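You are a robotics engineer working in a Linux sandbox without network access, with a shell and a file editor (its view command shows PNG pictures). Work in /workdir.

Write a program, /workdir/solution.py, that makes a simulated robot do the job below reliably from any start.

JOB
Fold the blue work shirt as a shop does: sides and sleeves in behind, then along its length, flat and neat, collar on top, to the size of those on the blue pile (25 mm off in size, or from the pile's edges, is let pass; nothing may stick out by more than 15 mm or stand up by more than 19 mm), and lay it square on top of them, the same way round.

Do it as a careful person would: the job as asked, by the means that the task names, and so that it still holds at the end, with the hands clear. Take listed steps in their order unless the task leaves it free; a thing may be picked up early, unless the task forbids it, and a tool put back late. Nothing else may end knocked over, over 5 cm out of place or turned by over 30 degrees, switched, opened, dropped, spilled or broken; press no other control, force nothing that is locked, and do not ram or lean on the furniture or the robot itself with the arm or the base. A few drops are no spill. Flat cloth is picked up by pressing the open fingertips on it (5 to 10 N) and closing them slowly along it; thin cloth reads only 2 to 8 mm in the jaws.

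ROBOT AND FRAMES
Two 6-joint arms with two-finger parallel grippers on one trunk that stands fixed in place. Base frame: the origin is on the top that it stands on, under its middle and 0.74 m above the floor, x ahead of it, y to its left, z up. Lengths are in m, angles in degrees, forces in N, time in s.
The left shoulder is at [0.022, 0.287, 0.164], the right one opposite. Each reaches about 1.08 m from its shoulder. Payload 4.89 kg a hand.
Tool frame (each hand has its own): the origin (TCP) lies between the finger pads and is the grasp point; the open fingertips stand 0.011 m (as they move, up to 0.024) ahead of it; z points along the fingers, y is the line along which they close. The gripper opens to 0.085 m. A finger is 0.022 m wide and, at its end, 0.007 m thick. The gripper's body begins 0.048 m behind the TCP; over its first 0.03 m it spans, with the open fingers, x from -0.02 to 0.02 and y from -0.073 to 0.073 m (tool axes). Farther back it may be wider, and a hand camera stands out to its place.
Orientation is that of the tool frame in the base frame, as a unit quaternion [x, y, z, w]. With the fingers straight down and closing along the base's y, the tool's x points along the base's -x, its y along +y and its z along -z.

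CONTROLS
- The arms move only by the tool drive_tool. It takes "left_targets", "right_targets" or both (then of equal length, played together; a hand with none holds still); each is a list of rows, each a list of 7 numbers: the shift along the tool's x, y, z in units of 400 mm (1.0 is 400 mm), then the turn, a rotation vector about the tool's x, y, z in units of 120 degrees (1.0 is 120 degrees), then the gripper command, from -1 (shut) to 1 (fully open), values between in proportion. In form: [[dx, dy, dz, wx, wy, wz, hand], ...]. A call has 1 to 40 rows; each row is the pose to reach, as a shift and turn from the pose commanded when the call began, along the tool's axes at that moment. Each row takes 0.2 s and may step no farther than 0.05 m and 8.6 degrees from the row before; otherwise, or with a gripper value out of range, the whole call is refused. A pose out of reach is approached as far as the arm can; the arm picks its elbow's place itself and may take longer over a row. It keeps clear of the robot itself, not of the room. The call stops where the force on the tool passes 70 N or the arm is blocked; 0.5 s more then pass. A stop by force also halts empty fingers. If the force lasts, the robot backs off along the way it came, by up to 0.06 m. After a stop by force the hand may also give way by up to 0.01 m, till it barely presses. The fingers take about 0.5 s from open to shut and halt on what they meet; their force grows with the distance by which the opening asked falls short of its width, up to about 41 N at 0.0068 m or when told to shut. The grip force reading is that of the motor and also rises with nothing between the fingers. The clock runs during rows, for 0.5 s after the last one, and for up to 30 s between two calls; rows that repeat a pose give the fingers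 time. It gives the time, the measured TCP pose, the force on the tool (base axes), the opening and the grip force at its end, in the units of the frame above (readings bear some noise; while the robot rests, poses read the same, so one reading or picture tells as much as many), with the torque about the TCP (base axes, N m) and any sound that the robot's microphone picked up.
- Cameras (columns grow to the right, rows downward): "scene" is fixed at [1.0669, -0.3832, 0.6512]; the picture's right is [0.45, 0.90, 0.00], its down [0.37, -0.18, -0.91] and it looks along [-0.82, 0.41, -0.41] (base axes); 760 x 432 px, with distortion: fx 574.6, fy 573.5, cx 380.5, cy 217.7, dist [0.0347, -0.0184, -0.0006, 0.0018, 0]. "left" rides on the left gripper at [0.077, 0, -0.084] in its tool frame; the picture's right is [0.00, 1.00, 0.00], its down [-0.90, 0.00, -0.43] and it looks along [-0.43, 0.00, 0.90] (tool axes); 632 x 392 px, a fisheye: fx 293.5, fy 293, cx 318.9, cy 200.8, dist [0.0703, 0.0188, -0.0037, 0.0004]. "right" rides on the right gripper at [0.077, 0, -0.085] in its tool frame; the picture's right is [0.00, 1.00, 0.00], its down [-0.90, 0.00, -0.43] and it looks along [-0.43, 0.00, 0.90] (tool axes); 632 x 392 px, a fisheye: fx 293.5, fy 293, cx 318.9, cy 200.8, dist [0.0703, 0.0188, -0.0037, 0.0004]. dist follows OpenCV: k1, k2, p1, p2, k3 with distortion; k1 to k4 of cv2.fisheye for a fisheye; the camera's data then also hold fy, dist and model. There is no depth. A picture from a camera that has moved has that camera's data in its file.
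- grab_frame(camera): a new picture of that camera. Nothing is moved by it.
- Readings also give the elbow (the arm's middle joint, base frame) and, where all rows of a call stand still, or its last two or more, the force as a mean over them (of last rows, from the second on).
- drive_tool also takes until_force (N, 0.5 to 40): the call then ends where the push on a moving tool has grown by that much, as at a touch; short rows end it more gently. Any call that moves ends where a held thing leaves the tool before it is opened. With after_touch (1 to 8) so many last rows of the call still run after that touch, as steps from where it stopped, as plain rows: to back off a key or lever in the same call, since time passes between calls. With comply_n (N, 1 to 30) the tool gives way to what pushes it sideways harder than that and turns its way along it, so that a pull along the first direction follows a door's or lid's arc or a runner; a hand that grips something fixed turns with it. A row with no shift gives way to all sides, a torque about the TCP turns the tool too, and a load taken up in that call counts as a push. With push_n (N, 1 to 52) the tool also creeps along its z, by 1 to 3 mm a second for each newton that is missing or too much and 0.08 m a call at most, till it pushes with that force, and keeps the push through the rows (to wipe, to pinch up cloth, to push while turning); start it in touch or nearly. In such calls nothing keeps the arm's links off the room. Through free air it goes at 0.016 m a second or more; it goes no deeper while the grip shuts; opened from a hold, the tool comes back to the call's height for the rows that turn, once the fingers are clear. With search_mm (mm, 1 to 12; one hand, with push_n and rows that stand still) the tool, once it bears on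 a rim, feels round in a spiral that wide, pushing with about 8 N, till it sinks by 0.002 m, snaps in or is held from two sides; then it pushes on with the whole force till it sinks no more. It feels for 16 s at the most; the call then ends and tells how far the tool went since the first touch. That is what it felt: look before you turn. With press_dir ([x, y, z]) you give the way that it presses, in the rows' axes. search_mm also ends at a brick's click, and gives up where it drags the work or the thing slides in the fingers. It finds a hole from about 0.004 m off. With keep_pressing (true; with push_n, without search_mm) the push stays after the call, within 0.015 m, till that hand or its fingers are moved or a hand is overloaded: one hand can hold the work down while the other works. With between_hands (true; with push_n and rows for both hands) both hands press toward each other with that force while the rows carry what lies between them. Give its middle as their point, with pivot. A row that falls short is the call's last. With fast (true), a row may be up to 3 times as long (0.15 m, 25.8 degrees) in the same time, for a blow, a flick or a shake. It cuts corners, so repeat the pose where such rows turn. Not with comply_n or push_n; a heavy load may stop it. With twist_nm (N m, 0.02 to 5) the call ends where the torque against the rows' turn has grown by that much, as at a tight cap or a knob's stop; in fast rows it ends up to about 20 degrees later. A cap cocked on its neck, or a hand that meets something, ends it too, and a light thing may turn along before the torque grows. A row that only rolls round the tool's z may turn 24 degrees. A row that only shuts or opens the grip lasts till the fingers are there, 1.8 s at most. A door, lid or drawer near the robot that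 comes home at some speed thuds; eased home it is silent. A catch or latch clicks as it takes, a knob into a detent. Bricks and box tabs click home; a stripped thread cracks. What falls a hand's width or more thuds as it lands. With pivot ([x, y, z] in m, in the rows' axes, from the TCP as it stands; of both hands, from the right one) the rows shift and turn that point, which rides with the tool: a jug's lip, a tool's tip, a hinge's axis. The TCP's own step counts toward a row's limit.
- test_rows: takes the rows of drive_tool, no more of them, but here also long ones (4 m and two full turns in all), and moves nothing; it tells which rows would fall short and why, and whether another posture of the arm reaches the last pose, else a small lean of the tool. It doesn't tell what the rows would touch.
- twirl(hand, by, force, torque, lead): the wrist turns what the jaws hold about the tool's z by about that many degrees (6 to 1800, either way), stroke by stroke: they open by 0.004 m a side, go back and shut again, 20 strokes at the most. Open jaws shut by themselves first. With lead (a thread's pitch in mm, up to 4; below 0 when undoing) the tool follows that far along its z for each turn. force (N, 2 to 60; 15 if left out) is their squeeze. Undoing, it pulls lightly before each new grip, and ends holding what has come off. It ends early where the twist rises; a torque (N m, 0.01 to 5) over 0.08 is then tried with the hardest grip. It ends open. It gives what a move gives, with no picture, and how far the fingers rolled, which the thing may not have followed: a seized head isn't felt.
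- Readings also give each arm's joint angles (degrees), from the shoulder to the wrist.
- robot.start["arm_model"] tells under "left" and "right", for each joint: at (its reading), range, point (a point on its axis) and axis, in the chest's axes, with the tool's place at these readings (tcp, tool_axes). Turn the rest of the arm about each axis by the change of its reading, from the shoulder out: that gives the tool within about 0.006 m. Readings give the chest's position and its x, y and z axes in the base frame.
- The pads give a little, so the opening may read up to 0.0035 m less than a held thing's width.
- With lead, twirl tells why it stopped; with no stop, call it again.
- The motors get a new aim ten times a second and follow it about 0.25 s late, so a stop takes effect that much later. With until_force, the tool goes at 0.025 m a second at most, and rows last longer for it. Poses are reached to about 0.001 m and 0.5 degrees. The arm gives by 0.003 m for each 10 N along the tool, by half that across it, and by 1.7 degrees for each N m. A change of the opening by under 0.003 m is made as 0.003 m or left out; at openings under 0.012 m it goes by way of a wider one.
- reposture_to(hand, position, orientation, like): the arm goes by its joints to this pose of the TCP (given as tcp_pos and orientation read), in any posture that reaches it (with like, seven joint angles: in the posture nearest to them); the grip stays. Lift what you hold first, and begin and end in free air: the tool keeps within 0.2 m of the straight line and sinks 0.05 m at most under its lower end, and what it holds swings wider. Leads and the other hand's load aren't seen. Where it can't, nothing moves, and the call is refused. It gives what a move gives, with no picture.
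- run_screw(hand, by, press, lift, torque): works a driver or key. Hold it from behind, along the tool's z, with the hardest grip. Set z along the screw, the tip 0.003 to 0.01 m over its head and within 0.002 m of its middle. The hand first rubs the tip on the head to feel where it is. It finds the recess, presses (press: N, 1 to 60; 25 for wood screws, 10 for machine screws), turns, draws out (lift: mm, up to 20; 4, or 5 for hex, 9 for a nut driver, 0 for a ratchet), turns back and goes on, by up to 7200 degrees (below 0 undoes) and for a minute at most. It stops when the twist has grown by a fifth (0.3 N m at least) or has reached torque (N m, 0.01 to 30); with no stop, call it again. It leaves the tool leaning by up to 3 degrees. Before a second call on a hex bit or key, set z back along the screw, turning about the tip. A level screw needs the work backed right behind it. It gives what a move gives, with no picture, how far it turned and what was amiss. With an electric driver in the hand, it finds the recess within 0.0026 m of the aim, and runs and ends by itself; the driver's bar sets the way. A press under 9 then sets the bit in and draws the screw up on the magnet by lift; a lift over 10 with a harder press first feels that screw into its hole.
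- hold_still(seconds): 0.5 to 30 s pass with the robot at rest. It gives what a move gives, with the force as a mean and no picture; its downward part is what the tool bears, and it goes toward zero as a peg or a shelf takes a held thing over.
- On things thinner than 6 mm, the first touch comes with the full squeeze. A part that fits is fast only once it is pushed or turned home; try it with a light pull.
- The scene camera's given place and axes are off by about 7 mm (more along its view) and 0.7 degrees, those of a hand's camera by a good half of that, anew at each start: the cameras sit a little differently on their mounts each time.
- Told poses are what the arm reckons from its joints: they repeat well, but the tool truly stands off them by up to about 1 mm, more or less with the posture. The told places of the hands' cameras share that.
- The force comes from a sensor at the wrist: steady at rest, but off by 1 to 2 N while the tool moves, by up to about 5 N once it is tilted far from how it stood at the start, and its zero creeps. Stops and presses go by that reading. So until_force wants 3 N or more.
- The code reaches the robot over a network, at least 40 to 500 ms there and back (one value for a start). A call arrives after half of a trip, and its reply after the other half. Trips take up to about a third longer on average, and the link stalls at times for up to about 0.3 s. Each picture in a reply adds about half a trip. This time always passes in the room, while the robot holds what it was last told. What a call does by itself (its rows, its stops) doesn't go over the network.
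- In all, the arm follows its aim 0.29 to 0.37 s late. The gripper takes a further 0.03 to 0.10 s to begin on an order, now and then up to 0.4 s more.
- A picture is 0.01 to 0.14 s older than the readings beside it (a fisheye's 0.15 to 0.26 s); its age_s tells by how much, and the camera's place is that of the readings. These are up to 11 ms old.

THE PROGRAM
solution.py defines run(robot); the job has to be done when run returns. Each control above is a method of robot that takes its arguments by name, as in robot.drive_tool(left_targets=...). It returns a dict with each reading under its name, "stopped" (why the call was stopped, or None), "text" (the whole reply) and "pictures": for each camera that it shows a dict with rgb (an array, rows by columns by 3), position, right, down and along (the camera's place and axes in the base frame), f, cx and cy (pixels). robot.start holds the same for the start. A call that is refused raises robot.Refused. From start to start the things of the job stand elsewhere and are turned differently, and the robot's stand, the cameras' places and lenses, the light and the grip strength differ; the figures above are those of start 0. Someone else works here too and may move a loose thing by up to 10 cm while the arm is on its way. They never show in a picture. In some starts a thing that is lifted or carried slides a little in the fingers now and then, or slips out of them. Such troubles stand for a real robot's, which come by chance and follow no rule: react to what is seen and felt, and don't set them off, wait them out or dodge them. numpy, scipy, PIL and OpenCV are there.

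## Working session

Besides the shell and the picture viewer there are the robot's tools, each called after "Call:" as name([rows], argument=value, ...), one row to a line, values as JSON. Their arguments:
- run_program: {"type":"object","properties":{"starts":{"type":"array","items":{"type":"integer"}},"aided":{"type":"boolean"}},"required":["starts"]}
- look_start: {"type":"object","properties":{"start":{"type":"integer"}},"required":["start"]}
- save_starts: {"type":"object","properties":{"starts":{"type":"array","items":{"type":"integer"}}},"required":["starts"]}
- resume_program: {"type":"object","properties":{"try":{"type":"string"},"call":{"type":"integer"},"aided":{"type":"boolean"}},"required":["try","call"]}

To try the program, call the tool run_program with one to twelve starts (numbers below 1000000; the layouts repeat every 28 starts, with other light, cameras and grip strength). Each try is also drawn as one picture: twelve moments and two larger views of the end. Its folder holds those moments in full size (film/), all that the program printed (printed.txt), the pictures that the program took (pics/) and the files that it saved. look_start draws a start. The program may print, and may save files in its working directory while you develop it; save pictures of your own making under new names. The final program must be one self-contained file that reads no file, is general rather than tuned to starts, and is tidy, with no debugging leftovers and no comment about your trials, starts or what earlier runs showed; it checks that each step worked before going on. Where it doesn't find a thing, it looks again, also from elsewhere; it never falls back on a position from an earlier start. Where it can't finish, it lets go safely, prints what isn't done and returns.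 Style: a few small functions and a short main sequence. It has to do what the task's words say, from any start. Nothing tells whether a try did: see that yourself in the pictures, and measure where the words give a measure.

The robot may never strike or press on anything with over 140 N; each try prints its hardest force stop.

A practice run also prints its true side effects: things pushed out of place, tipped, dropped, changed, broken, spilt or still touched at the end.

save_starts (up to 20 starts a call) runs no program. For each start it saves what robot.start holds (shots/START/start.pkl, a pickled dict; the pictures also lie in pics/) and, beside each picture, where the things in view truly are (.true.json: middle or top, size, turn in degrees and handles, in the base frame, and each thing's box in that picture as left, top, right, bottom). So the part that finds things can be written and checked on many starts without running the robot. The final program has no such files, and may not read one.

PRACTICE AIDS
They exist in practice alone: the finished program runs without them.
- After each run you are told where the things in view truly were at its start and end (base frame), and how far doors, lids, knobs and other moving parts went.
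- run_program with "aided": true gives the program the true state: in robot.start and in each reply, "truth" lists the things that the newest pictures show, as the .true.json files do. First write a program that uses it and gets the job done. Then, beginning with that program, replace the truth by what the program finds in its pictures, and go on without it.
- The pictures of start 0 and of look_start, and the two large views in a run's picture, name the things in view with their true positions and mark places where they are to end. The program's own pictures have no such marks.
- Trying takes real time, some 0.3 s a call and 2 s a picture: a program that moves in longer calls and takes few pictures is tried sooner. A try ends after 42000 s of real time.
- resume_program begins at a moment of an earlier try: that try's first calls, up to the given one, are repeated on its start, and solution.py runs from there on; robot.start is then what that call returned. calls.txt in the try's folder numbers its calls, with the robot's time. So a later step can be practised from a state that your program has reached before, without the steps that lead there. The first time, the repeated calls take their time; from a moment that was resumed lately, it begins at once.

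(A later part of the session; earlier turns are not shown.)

View /workdir/v/a.png

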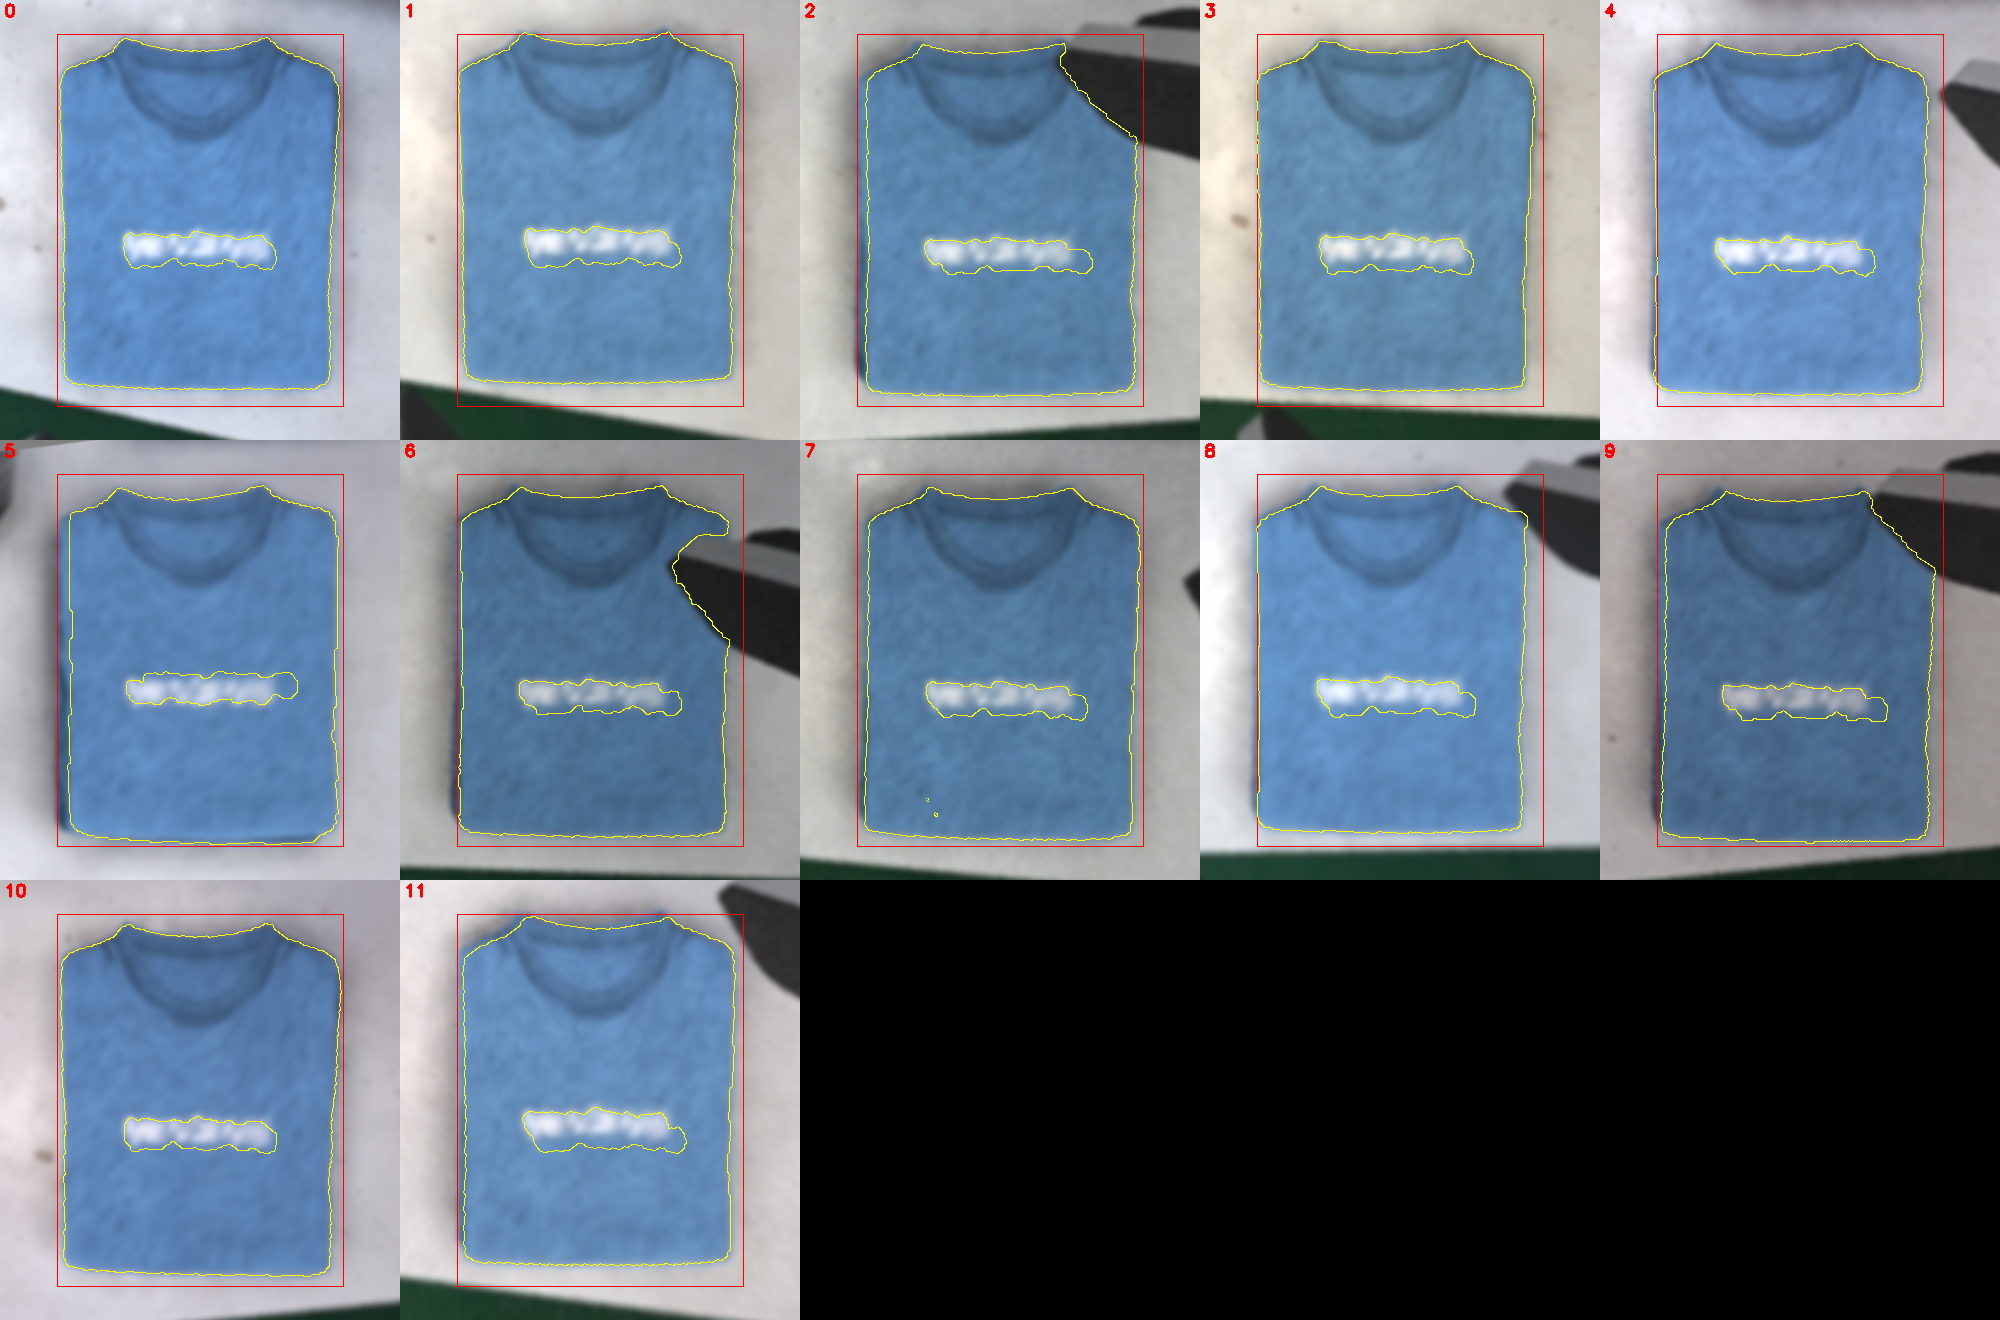

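```bash
cd /workdir; ls -la; cat core.py
```

```text
total 176
drwxr-xr-x  7 agent agent  4096 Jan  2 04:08 .
drwxr-xr-x 22 root  root   4096 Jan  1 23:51 ..
-rw-r--r--  1 agent agent 29070 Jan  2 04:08 core.py
-rw-r--r--  1 agent agent   199 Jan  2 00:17 e1.py
-rw-r--r--  1 agent agent   751 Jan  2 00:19 e2.py
-rw-r--r--  1 agent agent  1801 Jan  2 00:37 e3.py
-rw-r--r--  1 agent agent  2772 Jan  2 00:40 e4.py
-rw-r--r--  1 agent agent  2901 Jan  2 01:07 e5.py
-rw-r--r--  1 agent agent   156 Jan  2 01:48 e6.py
-rw-r--r--  1 agent agent  5346 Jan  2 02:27 e7.py
-rw-r--r--  1 agent agent  7716 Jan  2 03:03 e8.py
-rw-r--r--  1 agent agent  2771 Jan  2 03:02 kin.py
-rw-r--r--  1 agent agent  6109 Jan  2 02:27 lib.py
-rw-r--r--  1 agent agent  2324 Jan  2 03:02 lib2.py
-rwxr-xr-x  1 agent agent    42 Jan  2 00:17 mk.sh
-rw-r--r--  1 agent agent  3235 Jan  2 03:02 mock.py
-rw-r--r--  1 agent agent   831 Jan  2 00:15 montage.py
-rw-r--r--  1 agent agent   844 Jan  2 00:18 o1.py
-rw-r--r--  1 agent agent  1046 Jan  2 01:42 ov.py
drwxr-xr-x  2 agent agent  4096 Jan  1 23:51 pics
-rw-r--r--  1 agent agent   383 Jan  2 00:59 pk.py
-rwxr-xr-x  1 agent agent   138 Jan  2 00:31 pv.sh
drwxr-xr-x 44 agent agent  4096 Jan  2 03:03 runs
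drwxr-xr-x 30 agent agent  4096 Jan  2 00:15 shots
-rw-r--r--  1 agent agent 16149 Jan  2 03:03 solution.py
drwxr-xr-x  3 agent agent  4096 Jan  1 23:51 start0
-rw-r--r--  1 agent agent  1464 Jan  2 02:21 uv.py
-rw-r--r--  1 agent agent   446 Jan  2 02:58 uv2.py
drwxr-xr-x  2 agent agent  4096 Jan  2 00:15 v
-rw-r--r--  1 agent agent   947 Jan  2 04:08 vt.py
-rw-r--r--  1 agent agent   237 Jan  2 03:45 zoom.py
"""Fold the blue work shirt and lay it on the blue pile.

The work is done in the table's frame: u runs along the front edge toward the
robot's left, w from that edge inward, z up. A hand's place is its fingertips'.
"""
from collections import namedtuple

import cv2
import numpy as np
from scipy.spatial.transform import Rotation

HANDS = ("left", "right")
SIDE = {"left": 1, "right": -1}
OTHER = {"left": "right", "right": "left"}
OPEN, SHUT = 0.085, 0.0

# Parts of the flat shirt's outline as (from the hem, across), cloth on their left.
HEM_CORNER = [(0.0, -0.05), (0.0, -0.215), (0.2, -0.22)]
SLEEVE = [(0.395, -0.245), (0.37, -0.284), (0.487, -0.366), (0.59, -0.2), (0.625, -0.125)]
NECK = [(0.575, -0.225), (0.59, -0.2), (0.645, -0.08), (0.628, -0.045), (0.625, 0.0),
        (0.628, 0.045), (0.645, 0.08), (0.617, 0.14)]
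FOLDED = (0.286, 0.372)

CELL = 0.003
GRID = np.stack(np.meshgrid(np.arange(-0.6, 1.3, CELL), np.arange(-0.1, 0.6, CELL), indexing="ij"), -1)

ATTEMPTS = 3
SIDE_PINCH, LENGTH_PINCH = 0.06, 0.075
TURN_W, TURN_Z, END_W, IRON_Z, RISE = 0.42, 0.24, 0.05, 0.29, 0.0

Pile = namedtuple("Pile", "centre angle width length")


class Trouble(Exception):
    """A step did not work."""


def way(angle):
    return np.array([np.cos(np.radians(angle)), np.sin(np.radians(angle))])


def bearing(vector):
    return np.degrees(np.arctan2(vector[1], vector[0]))


def offset(origin, angle, along, across=0.0):
    """The point(s) so far along the direction `angle` from origin, and so far to its left."""
    return origin + np.multiply.outer(along, way(angle)) + np.multiply.outer(across, way(angle + 90))


def at(point, z):
    return np.array([point[0], point[1], z])


def leaning(lean, toward):
    return Rotation.from_rotvec(np.radians(lean) * at(way(toward - 90), 0))


def fingers(yaw, lean=0, toward=None):
    """Fingers down and closing across `yaw`, then leant to point toward a direction."""
    upright = Rotation.from_euler("z", yaw, degrees=True) * Rotation.from_quat([0, 1, 0, 0])
    return leaning(lean, yaw if toward is None else toward) * upright


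def to_tips(turn, opening):
    """From the TCP to the fingertips."""
    ahead = np.interp(opening, [0.017, 0.034, 0.051, 0.068, 0.085], [0.024, 0.0232, 0.0209, 0.0166, 0.011])
    return turn.apply([0, 0, ahead])


class Rig:
    """The two arms and their cameras, seen from the table's frame."""

    def __init__(self, robot):
        self.robot, self.state = robot, robot.start
        self.pose = {hand: (None, None, OPEN) for hand in HANDS}
        self.white = {}
        self.use_frame(0.0, np.zeros(3))

    def use_frame(self, angle, origin):
        self.angle, self.origin = angle, origin
        self.into = Rotation.from_euler("z", -angle, degrees=True)
        for hand in HANDS:
            self.pose[hand] = self.measured(hand)

    def local(self, point):
        return self.into.apply(np.asarray(point) - self.origin)

    def tips(self, hand):
        return self.pose[hand][0]

    def holds(self, hand):
        return self.pose[hand][2] == SHUT and 0.0007 < self.state[hand + "_gripper_width"] < 0.03

    def measured(self, hand):
        turn = self.into * Rotation.from_quat(self.state[hand + "_orientation"])
        opening = self.pose[hand][2]
        return self.local(self.state[hand + "_tcp_pos"]) + to_tips(turn, opening), turn, opening

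    def within_reach(self, hand, tips, turn):
        """Lean the tool away from its shoulder as far as the arm's length asks for."""
        shoulder = self.local([0.06, 0.42 * SIDE[hand], 0.164])
        for _ in range(45):
            axis = turn.apply([0, 0, 1])
            wrist = tips - 0.266 * axis - shoulder
            swing = np.degrees(np.arcsin(min(1, 0.134 / np.hypot(*wrist[:2]))))
            sideways = at(way(bearing(wrist) + SIDE[hand] * swing + 90), 0)
            link = np.cross(axis, sideways)
            wrist -= 0.1 * link / np.linalg.norm(link) + (wrist @ sideways) * sideways
            if np.linalg.norm(wrist) < 0.80:
                break
            turn = leaning(2, bearing(tips - shoulder)) * turn
        return turn

    def move(self, step=0.049, rest=0, options=None, **ways):
        """Take the hands through waypoints (tips, turn, opening); what is None or left out stays."""
        paths = {hand: [self.pose[hand]] for hand in ways}
        for leg, points in enumerate(zip(*ways.values())):
            legs, count = {}, 1
            for hand, point in zip(ways, points):
                old = paths[hand][-1]
                tips, turn, opening = (o if n is None else n for o, n in zip(old, (*point, None, None, None)))
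                tips = np.array(tips, float)
                turn = self.within_reach(hand, tips, turn)
                spin = (old[1].inv() * turn).as_rotvec()
                shift = np.linalg.norm(tips - old[0]) + 0.024 * np.linalg.norm(spin) + 0.16 * abs(opening - old[2])
                count = max(count, shift / (step[leg] if np.ndim(step) else step), np.linalg.norm(spin) / 0.145)
                legs[hand] = old, tips - old[0], spin, opening
            for hand, (old, shift, spin, opening) in legs.items():
                paths[hand] += [(old[0] + t * shift, old[1] * Rotation.from_rotvec(t * spin), opening)
                                for t in np.linspace(0, 1, int(np.ceil(count)) + 1)[1:]]
        self.play({hand: path[1:] + path[-1:] * rest for hand, path in paths.items()}, **(options or {}))

    def play(self, paths, **options):
        """Send poses as rows, in as few calls as may be, and see that they were reached."""
        while all(paths.values()):
            rows = {hand: [self.row(hand, pose) for pose in path[:40]] for hand, path in paths.items()}
            far = [i for hand in rows for i, row in enumerate(rows[hand]) if np.linalg.norm(row[3:6]) > 1.4]
            count = min(far + [len(part) for part in rows.values()])
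            self.state = self.robot.drive_tool(**{hand + "_targets": rows[hand][:count] for hand in rows}, **options)
            for hand in paths:
                self.pose[hand] = paths[hand][count - 1]
            off = max(np.linalg.norm(self.measured(hand)[0] - self.tips(hand)) for hand in paths)
            if options or self.state["stopped"] or off > 0.015:
                for hand in paths:
                    self.pose[hand] = self.measured(hand)
                if not options:
                    raise Trouble(self.state["stopped"] or "a move fell short")
            paths = {hand: path[count:] for hand, path in paths.items()}

    def row(self, hand, pose):
        (here, facing, before), (tips, turn, opening) = self.pose[hand], pose
        shift = facing.inv().apply(tips - to_tips(turn, opening) - here + to_tips(facing, before))
        spin = (facing.inv() * turn).as_rotvec(degrees=True)
        return [*map(float, shift / 0.4), *map(float, spin / 120), float(2 * opening / OPEN - 1)]

    def look(self, hand):
        return self.localise(hand, self.robot.grab_frame(camera=hand)["pictures"][hand])

    def localise(self, hand, shot):
        """A hand camera's picture, with the table's white and the shirt's blue made out."""
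        picture = Picture(shot, self.local(shot["position"]),
                          self.into.apply([shot[axis] for axis in ("right", "down", "along")]))
        rgb = picture.rgb
        if hand not in self.white:
            top = rgb[(rgb.min(2) > 0.6 * np.percentile(rgb[..., 1], 95)) & (rgb[..., 0] > 0.8 * rgb[..., 2])]
            self.white[hand] = np.median(top, 0)
        red, green, blue = np.moveaxis(rgb / self.white[hand], 2, 0)
        hue = (green - red) / np.maximum(blue - red, 0.01)
        picture.cloth = (red < 0.75 * blue) & (blue > 0.16) & (hue > 0.29) & (hue < 0.53)
        picture.floor = (green > 1.1 * red) & (green > 1.05 * blue) & (green < 0.6)
        picture.table = (red > 0.8 * blue) & (red > 0.55)
        return picture


class Picture:
    """A fisheye picture with its camera's place and axes."""

    def __init__(self, shot, position, axes):
        self.rgb = cv2.GaussianBlur(np.asarray(shot["rgb"], np.float32), (0, 0), 0.7)
        self.position, self.axes = position, axes
        self.lens = np.array([[shot["f"], 0, shot["cx"]], [0, shot["fy"], shot["cy"]], [0, 0, 1.0]])
        self.dist = np.array(shot["dist"], float)

    def sample(self, mask, points, z):
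        """For an array of (u, w) at height z: 1 in the mask, -1 outside it, 0 out of view."""
        seen = (np.dstack([points, np.full(points.shape[:2], z)]) - self.position) @ self.axes.T
        radius = np.hypot(seen[..., 0], seen[..., 1]) + 1e-9
        angle = np.arctan2(radius, seen[..., 2])
        scale = angle * np.polyval([*self.dist[::-1], 1], np.minimum(angle, 1.3) ** 2) / radius
        pixels = (seen[..., :2] * scale[..., None] * np.diag(self.lens)[:2] + self.lens[:2, 2]).astype(np.float32)
        return cv2.remap(mask.astype(np.float32) * 2 - 1, pixels[..., 0], pixels[..., 1], cv2.INTER_LINEAR)

    def rays(self, mask):
        pixels = np.argwhere(mask)[:, None, ::-1].astype(float)
        flat = cv2.fisheye.undistortPoints(pixels, self.lens, self.dist)[:, 0]
        rays = np.column_stack([flat, np.ones(len(flat))]) @ self.axes
        return rays / np.linalg.norm(rays, axis=1, keepdims=True)


# Finding things

def largest(mask):
    mask = cv2.morphologyEx(mask.astype(np.uint8), cv2.MORPH_OPEN, np.ones((3, 3), np.uint8))
    count, labels, stats, _ = cv2.connectedComponentsWithStats(mask)
    return labels == (1 + np.argmax(stats[1:, cv2.CC_STAT_AREA]) if count > 1 else -1)


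def find_edge(pictures):
    """The table's front edge as the angle and origin of a frame, from base-frame pictures."""
    grid = np.stack(np.meshgrid(np.arange(0.1, 1.0, CELL), np.arange(-0.5, 0.6, CELL), indexing="ij"), -1)
    points = []
    for picture in pictures:
        table, floor = (cv2.blur(picture.sample(mask, grid, 0), (5, 5)) for mask in (picture.table, picture.floor))
        points += list(grid[(table > -0.5) & (floor > -0.5)])
    points = np.reshape(points, (-1, 2))
    votes = [np.histogram(points @ way(angle - 90), 100, (0, 1))[0] for angle in range(180)]
    angle, distance = np.unravel_index(np.argmax(votes), (180, 100))
    points = points[abs(points @ way(angle - 90) - (distance + 0.5) / 100) < 0.012]
    if len(points) < 150:
        return None
    along = np.linalg.svd(points - points.mean(0), full_matrices=False)[2][0]
    angle = bearing(along) % 180
    return angle, at(way(angle - 90) * (points.mean(0) @ way(angle - 90)), 0)


def top_view(picture, z=0.004, pile=None):
    """Where cloth lies on GRID (1) and where not (-1); the pile's place is left open (0)."""
    view = picture.sample(picture.cloth, GRID, z)
    if pile:
        along, across = ((GRID - pile.centre) @ way(pile.angle + turn) for turn in (0, 90))
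        beside = (abs(along) < pile.width / 2 + 0.008) & (abs(across) < pile.length / 2 + 0.008)
        view[beside | (along > 0) & (abs(across) < pile.length / 2 + 0.03)] = 0
    return view


def match(view, outline, angles):
    """Fit an outline to a top view: the fit (1 at best), its origin and its angle."""
    outline = np.array(outline)
    middle = outline.mean(0)
    band = np.array([(*offset(a - middle, bearing(b - a), along, depth), np.sign(depth))
                     for a, b in zip(outline, outline[1:])
                     for along in np.arange(0, np.linalg.norm(b - a), CELL)
                     for depth in (-0.012, -0.007, -0.002, 0.002, 0.007, 0.012)])
    half = int(np.hypot(band[:, 0], band[:, 1]).max() / CELL) + 2
    fits = []
    for angle in angles:
        kernel = np.zeros((2 * half + 1, 2 * half + 1), np.float32)
        cells = np.round(offset(0, angle, band[:, 0], band[:, 1]) / CELL).astype(int) + half
        np.add.at(kernel, tuple(cells.T), band[:, 2] / len(band))
        fit = cv2.filter2D(view, -1, kernel, borderType=cv2.BORDER_CONSTANT)
        best = np.unravel_index(np.argmax(fit), fit.shape)
        fits.append((float(fit[best]), offset(GRID[best], angle, *-middle), angle))
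    return max(fits, key=lambda found: found[0])


def find_pile(picture):
    view = np.minimum(top_view(picture), top_view(picture, 0.04))
    box = np.array([(-1, -1), (1, -1), (1, 1), (-1, 1), (-1, -1)]) * np.array(FOLDED) / 2
    fit, centre, angle = match(view, box, range(-30, 31, 3))
    if fit < 0.4:
        return None
    near = GRID[view > 0]
    near = near[(abs((near - centre) @ np.array([way(angle), way(angle + 90)]).T) < box[2] + 0.02).all(1)]
    angles = angle + np.arange(-4, 4.1, 0.5)
    angle = angles[np.argmin([np.ptp(np.percentile(near @ way(a), [1, 99])) for a in angles])]
    (u0, u1), (w0, w1) = (np.percentile(near @ way(angle + turn), [0.3, 99.7]) for turn in (0, 90))
    return Pile(offset(0, angle, (u0 + u1) / 2, (w0 + w1) / 2), angle, u1 - u0 + CELL, w1 - w0 + CELL)


def find_heap(picture, pile):
    """Where to take hold of the loose shirt, and whether it is heaped up there."""
    shirt = largest((top_view(picture, 0.045, pile) > 0) & (GRID[..., 1] > 0))
    area = shirt.sum() * CELL ** 2
    if area < 0.015:
        return None
    if area < 0.075:
        return GRID[shirt].mean(0), True
    depth = cv2.distanceTransform(shirt.astype(np.uint8), cv2.DIST_L2, 5) * CELL
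    inside = GRID[depth > min(0.05, 0.8 * depth.max())]
    return inside[np.argmin(inside[:, 0])], False
< truncated lines 315-331 >
...return ray / np.linalg.norm(ray)


def meeting(*lines):
    """The point nearest to some lines, each given by a point and a unit direction."""
    across = [np.eye(3) - np.outer(direction, direction) for _, direction in lines]
    return np.linalg.solve(sum(across), sum(m @ point for m, (point, _) in zip(across, lines)))


def find_shoulder(picture, pile):
    """The shoulder seam of the sleeve that lies open toward the edge, and the shirt's direction."""
    fit, origin, angle = match(top_view(picture, pile=pile), SLEEVE, range(-80, -9, 3))
    return (offset(origin, angle, 0.568, -0.195), angle) if fit > 0.55 else None


def find_fold_line(picture, pile):
    """Hem and shoulder end of the outer side's fold line, and whether the print lies up."""
    view = top_view(picture, pile=pile)
    hem_fit, *hem = match(view, HEM_CORNER, range(-21, 22, 3))
    neck_fit, *neck = match(view, NECK, range(-21, 22, 3))
    ends = offset(*hem, 0.022, -pile.width / 2), offset(*neck, 0.585, -pile.width / 2)
    if min(hem_fit, neck_fit) < 0.5 or abs(np.linalg.norm(ends[1] - ends[0]) - 0.56) > 0.04:
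        return None
    chest = offset(*neck, *np.meshgrid(np.arange(0.38, 0.49, CELL), np.arange(-0.09, 0.03, CELL)))
    return ends, (picture.sample(picture.table, chest, 0.004) > 0).mean() > 0.03


def find_strip(picture, pile):
    """The shirt lying along u: the u of its cross-sections, their outer and their inner w."""
    shirt = largest(top_view(picture, 0.008, pile) > 0)
    rows = np.flatnonzero(shirt.any(1))
    if len(rows) * CELL < 0.5:
        return None
    w = GRID[0, :, 1]
    return GRID[rows, 0, 0], w[shirt[rows].argmax(1)], w[::-1][shirt[rows, ::-1].argmax(1)]


def seek(rig, what, find, u=0.5, w=0.3):
    """Look down on the table with the left hand, from other places too, till find(picture) answers."""
    for du, dw in ((0, 0), (-0.08, -0.08), (0.08, 0.05)):
        rig.move(left=[((u + du, w + dw, 0.54), fingers(-90, -3), OPEN)])
        found = find(rig.look("left"))
        if found is not None:
            return found
    raise Trouble(f"{what} was not found")


# Handling cloth

def pinch(rig, places, opening):
    """Press the open fingertips on the cloth and shut them. places: hand -> (point, turn)."""
    rig.move(step=[0.049, 0.04, 0.012], **{
        hand: [(at(point, 0.08), turn, opening), (at(point, 0.02),), (at(point, 0.005),)]
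        for hand, (point, turn) in places.items()})
    paths = {}
    for hand in places:
        tips, turn, _ = rig.pose[hand]
        tcp = tips - to_tips(turn, opening)
        paths[hand] = [(tcp + to_tips(turn, part * opening), turn, part * opening) for part in (1, 1, 0.7, 0.4, 0)]
    rig.play(paths, push_n=7)
    if not all(rig.holds(hand) for hand in places):
        raise Trouble("a pinch came up empty")


def rest_pose(hand):
    return ((0.5, 0.3, 0.54), fingers(-90, -3), OPEN) if hand == "left" else ((0.05, 0.08, 0.35), fingers(0), OPEN)


def release(rig, hands=HANDS):
    """Open a little, draw the fingers back off the cloth and go out of the way."""
    ways = {}
    for hand in hands:
        tips, turn, _ = rig.pose[hand]
        back = tips - 0.06 * turn.apply([0, 0, 1])
        ways[hand] = [(tips + (0, 0, 0.004), None, 0.03), (), (back,), (back + (0, 0, 0.13),), rest_pose(hand)]
    rig.move(step=[0.049, 0.049, 0.025, 0.049, 0.049], **ways)


def carry(rig, u, span, path, step=0.04):
    """Carry the line that both hands hold, along u, through (w, z, lean of the fingers inward)."""
    rig.move(step=step, rest=1,
             right=[((u, w, z), fingers(0, lean, 90)) for w, z, lean in path],
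             left=[((u + span, w, z), fingers(0, min(lean, 30), 90)) for w, z, lean in path])
    if not all(rig.holds(hand) for hand in HANDS):
        raise Trouble("the shirt slipped out")


def hang(rig, u, span, height):
    """Lift what both hands hold till it hangs in front of the edge, and draw it taut."""
    rig.move(**{hand: [(rig.tips(hand) + (0, 0, 0.1),)] for hand in HANDS})
    carry(rig, u + 0.02, span - 0.02, [(0.08, 0.38, 0), (-0.04, height, 0)], 0.049)
    rig.move(step=0.005, options={"until_force": 3}, right=[(rig.tips("right") - (0.08, 0, 0),)])
    return rig.tips("left")[0] - rig.tips("right")[0]


# The steps

def survey(rig):
    """Find the table's front edge and take its frame."""
    for x in (0.45, 0.35, 0.55):
        rig.move(left=[((x, 0.3, 0.58), fingers(0, -15), OPEN)], right=[((x, -0.18, 0.58), fingers(0, -15), OPEN)])
        edge = find_edge([rig.look(hand) for hand in HANDS])
        if edge:
            rig.use_frame(*edge)
            return rig.move(right=[rest_pose("right")], left=[rest_pose("left")])
    raise Trouble("the table's edge was not found")


def slide_pile(rig, pile, u, angle):
    """Push the pile along the table with the left hand's fingertips; gives where it then lies."""
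    for _ in range(2):
        distance = u - pile.centre[0]
        if abs(distance) < 0.015:
            break
        angle_to = pile.angle + np.clip(angle - pile.angle, -60 * abs(distance), 60 * abs(distance))
        back = 180 if distance < 0 else 0
        reach = pile.width / 2 + 0.012
        start = offset(pile.centre, pile.angle - back, -reach - 0.03)
        end, clear = (offset(pile.centre + (distance, 0), angle_to - back, -reach - gap) for gap in (0, 0.03))
        rig.move(step=[0.049, 0.04, 0.02, 0.02, 0.049], left=[
            (at(start, 0.2), fingers(pile.angle - back, 15), OPEN), (at(start, 0.012),),
            (at(end, 0.012), fingers(angle_to - back, 15)), (at(clear, 0.02),), (at(clear, 0.2),)])
        pile = seek(rig, "the pile", find_pile, min(u, 0.75))
    if abs(u - pile.centre[0]) > 0.03:
        raise Trouble("the pile did not slide")
    return pile


def feel_top(rig, pile):
    """The pile's height, by touch."""
    rig.move(left=[(at(pile.centre, 0.2), fingers(-45), 0.04), (at(pile.centre, 0.1),)])
    rig.move(step=0.005, options={"until_force": 3}, left=[(at(pile.centre, 0.005),)])
    top = rig.tips("left")[2]
    rig.move(left=[(at(pile.centre, 0.2),)])
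    return top


def aloft(rig, hand):
    """Waypoints that hold the shirt up at full length between the arms."""
    place = rig.local([0.40, 0.07, 0])
    yaw = -50 * SIDE[hand] - rig.angle
    return [(at(place, 0.68), fingers(yaw, 50)), (at(place, 1.0), fingers(yaw, 95))]


def watching(rig, hand, z):
    yaw = -135 * SIDE[hand] - rig.angle
    return at(offset(rig.local([0.40, 0.07, 0])[:2], yaw, -0.26), z), fingers(yaw, 60), OPEN


def pick_up(rig, pile, hand):
    """Take the loose shirt wherever it lies and hold it aloft."""
    for deep in (False, True, True):
        place, heaped = seek(rig, "the shirt", lambda picture: find_heap(picture, pile), 0.36)
        turn = fingers(bearing(place - rig.local([0.06, 0.42 * SIDE[hand], 0])[:2]))
        above = {hand: [(at(place, 0.2), turn, 0.045)]}
        rig.move(**{**{OTHER[hand]: [watching(rig, OTHER[hand], 0.45)]}, **above})
        try:
            if heaped and not deep:
                rig.move(rest=2, **{hand: [(at(place, 0.078),), (at(place, 0.075), None, SHUT)]})
            else:
                pinch(rig, {hand: (place, turn)}, 0.05)
        except Trouble:
            pass
        rig.move(**{hand: [(at(place, 0.22),)]})
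        if rig.holds(hand):
            return rig.move(rest=3, **{hand: aloft(rig, hand)})
        rig.move(**{hand: [rest_pose(hand)]})
    raise Trouble("the shirt could not be picked up")


def take_tip(rig, hand):
    """Take the lowest tip of the shirt that the other hand holds aloft; gives its length."""
    holder = rig.tips(OTHER[hand])
    yaw = -87 * SIDE[hand] - rig.angle
    forward = at(way(yaw), 0)
    for _ in range(3):
        lines, tip = [], None
        for second in (False, True):
            if second:
                rig.move(rest=1, **{hand: [(tip - 0.14 * forward, fingers(yaw, 60), OPEN)]})
            picture = rig.look(hand)
            ray = find_tip(picture, holder)
            if ray is None:
                raise Trouble("the hanging shirt was not found")
            lines.append((picture.position, ray))
            tip = meeting(*lines) if second else meeting(*lines, (holder, np.array([0, 0, 1])))
        tip = tip + (0, 0, 0.004)
        rig.move(step=[0.04, 0.02, 0.01], rest=2, **{hand: [
            (tip - 0.04 * forward,), (tip + 0.015 * forward,), (tip + 0.028 * forward - (0, 0, 0.005), None, SHUT)]})
        if rig.holds(hand):
            return np.linalg.norm(rig.tips(hand) - holder)
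        rig.move(rest=2, **{hand: [(tip - 0.14 * forward, None, OPEN), watching(rig, hand, tip[2])]})
    raise Trouble("the shirt's lowest tip could not be taken")


def hand_over(rig, hand, length):
    """The other hand lets go, and this one holds the shirt aloft."""
    other, side = OTHER[hand], SIDE[hand]
    here, there = (rig.local([0.42, 0.07 + side * y, 0]) for y in (0.12, 0.12 - 0.8 * length))
    yaw = -45 * side - rig.angle
    other_yaw = 40 * side - rig.angle
    z = rig.tips(hand)[2]
    rig.move(rest=2, **{
        hand: [(at(here, z),), (at(here, 0.55), fingers(yaw, 5)), (), (), *aloft(rig, hand)],
        other: [(at(0.3 * here + 0.7 * there, z + 0.6 * length), fingers(other_yaw, 70)),
                (at(there, 0.55), fingers(other_yaw, 30)), (None, None, OPEN), (),
                (rig.local([0.56, -0.33 * side + 0.07, 0.5]), fingers(85 * side - rig.angle, 45)),
                watching(rig, other, 0.33)]})


def find_diagonal(rig, pile, first):
    """Regrasp the lowest tip till the hands hold a sleeve's end and the hem corner farthest from it."""
    pick_up(rig, pile, first)
    hand = OTHER[first]
    for _ in range(6):
        length = take_tip(rig, hand)
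        if hand == "right" and length > 0.66:
            return length
        hand_over(rig, hand, length)
        hand = OTHER[hand]
    raise Trouble("the shirt's corners were not found")


def spread(rig, pile, length):
    """From the diagonal, take the shoulder over the held hem corner and lay the shirt out flat."""
    path = [(0.03, 0.5, 25), (0.07, 0.42, 15), (0.31, 0.2, 0), (0.35, 0.08, 0)]
    rig.move(step=0.045,
             right=[((0.25, 0.08, 0.41), fingers(20, 55))] + [((0.15, w, z), fingers(0, lean)) for w, z, lean in path],
             left=[((0.62, 0.14, 0.79), fingers(-70, 70))]
             + [((0.165 + length, w, z), fingers(-70, 8 + 1.4 * lean, -45)) for w, z, lean in path])
    rig.move(left=[(None, None, OPEN), (), ((0.82, 0.32, 0.28),)])
    shoulder, angle = seek(rig, "the shoulder", lambda picture: find_shoulder(picture, pile))
    pinch(rig, {"left": (shoulder, fingers(angle))}, 0.05)
    lay_out(rig, hang(rig, 0.13, 0.53, 0.52))


def lay_out(rig, span):
    """Draw the hanging shirt over the edge onto the table and leave it there."""
    carry(rig, 0.13, span, [(0.0, 0.48, 0), (0.38, 0.09, 0), (0.44, 0.015, 10)])
    release(rig)


def fold_sides(rig, pile):
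    """Lift the shirt by one fold line, lay the other side down, and the body back over both."""
    ends, face_up = seek(rig, "the flat shirt", lambda picture: find_fold_line(picture, pile))
    turn = fingers(bearing(ends[1] - ends[0]))
    if not face_up:
        raise Trouble("the shirt lies face down")
    pinch(rig, {"right": (ends[0], turn), "left": (ends[1], turn)}, SIDE_PINCH)
    span = hang(rig, 0.06, np.linalg.norm(ends[1] - ends[0]), 0.5)
    carry(rig, 0.06, span, [(-0.04, IRON_Z, 0), (0.2, (IRON_Z + TURN_Z) / 2, 30), (TURN_W, TURN_Z, 48)])
    carry(rig, 0.06, span, [(TURN_W - 0.03, 0.2 + RISE, 48), (TURN_W - 0.12, 0.19 + RISE, 45),
                            (END_W + 0.04, 0.035, 35), (END_W, 0.014, 35)], 0.03)
    release(rig)


def fold_onto_pile(rig, pile, strip, top):
    """Lift the strip by its cross fold, so that the hem hangs behind, and lay it on the pile."""
    u, outer, inner = strip
    fold = u[-1] - pile.length + 0.005
    body = (u > u[0] + 0.05) & (u < u[-1] - 0.08)
    slope = np.polyfit(u[body], (outer + inner)[body] / 2, 1)[0]
    near = abs(u - fold) < 0.04
    middle = np.array([fold, (outer + inner)[near].mean() / 2])
    angle, half = bearing((1, slope)), (inner - outer)[near].mean() / 2 - 0.016

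    def hold(centre, collar, z, lean=0, duck=0):
        """Both hands on the fold, its middle at centre, the collar toward the direction given."""
        return {hand: (at(offset(centre, collar, 0, -SIDE[hand] * half), z),
                       leaning(duck * (hand == "right"), 0) * fingers(collar - 90, lean, collar))
                for hand in HANDS}

    def follow(holds, **how):
        rig.move(**how, **{hand: [poses[hand] for poses in holds] for hand in HANDS})
        if not all(rig.holds(hand) for hand in HANDS):
            raise Trouble("the shirt slipped out")

    follow_above = hold(middle, angle, 0.12)
    rig.move(left=[((0.5, 0.1, 0.4), fingers(-90)), follow_above["left"]],
             right=[((0.1, 0.28, 0.2), fingers(-45)), follow_above["right"]])
    pinch(rig, hold(middle, angle, 0), LENGTH_PINCH)
    collar = pile.angle + 90
    start, end = (offset(pile.centre, collar, along) for along in (pile.length / 2 + 0.03, 0.035 - pile.length / 2))
    follow([hold(middle, angle, 0.12), hold(middle, angle, top + 0.36, duck=50),
            hold((middle + start) / 2, collar - 20, top + 0.36, duck=45), hold(start, collar, top + 0.36, duck=40),
            hold(start, collar, top + 0.31, duck=35)], step=0.035, rest=1)
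    follow([hold(offset(start, collar, -0.06), collar, top + 0.3, duck=35),
            hold(offset(end, collar, 0.04), collar, top + 0.05, 20, 10), hold(end, collar, top + 0.018, 30, 10)],
           step=0.025, rest=1)
    release(rig)


def let_go(rig):
    """Put down whatever is held in the middle of the table, and clear the hands."""
    rig.move(**{hand: [(at(rig.tips(hand), max(rig.tips(hand)[2], 0.15)),)] for hand in HANDS})
    holding = [hand for hand in HANDS if rig.pose[hand][2] == SHUT]
    rig.move(**{hand: [((0.35 + 0.17 * SIDE[hand], 0.3, 0.3), fingers(-20 - 25 * SIDE[hand]))
                       if hand in holding else rest_pose(hand)] for hand in HANDS})
    if holding:
        rig.move(**{hand: [(at(rig.tips(hand), 0.06),), (None, None, OPEN), (), (), rest_pose(hand)] for hand in holding})


def fold(rig, pile):
    pile = slide_pile(rig, pile, 0.92, 0)
    spread(rig, pile, find_diagonal(rig, pile, "right"))
    fold_sides(rig, pile)
    strip = seek(rig, "the strip", lambda picture: find_strip(picture, pile))
    pile = slide_pile(rig, pile, strip[0][-1] + 0.015 + pile.width / 2, 0)
    fold_onto_pile(rig, pile, strip, feel_top(rig, pile))


def run(robot):
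    rig = Rig(robot)
    survey(rig)
    home = seek(rig, "the pile", find_pile, 0.62)
    try:
        fold(rig, home)
    except Trouble as why:
        print("Not done:", why)
        let_go(rig)
        return
    slide_pile(rig, seek(rig, "the pile", find_pile, 0.75), home.centre[0], home.angle)
```

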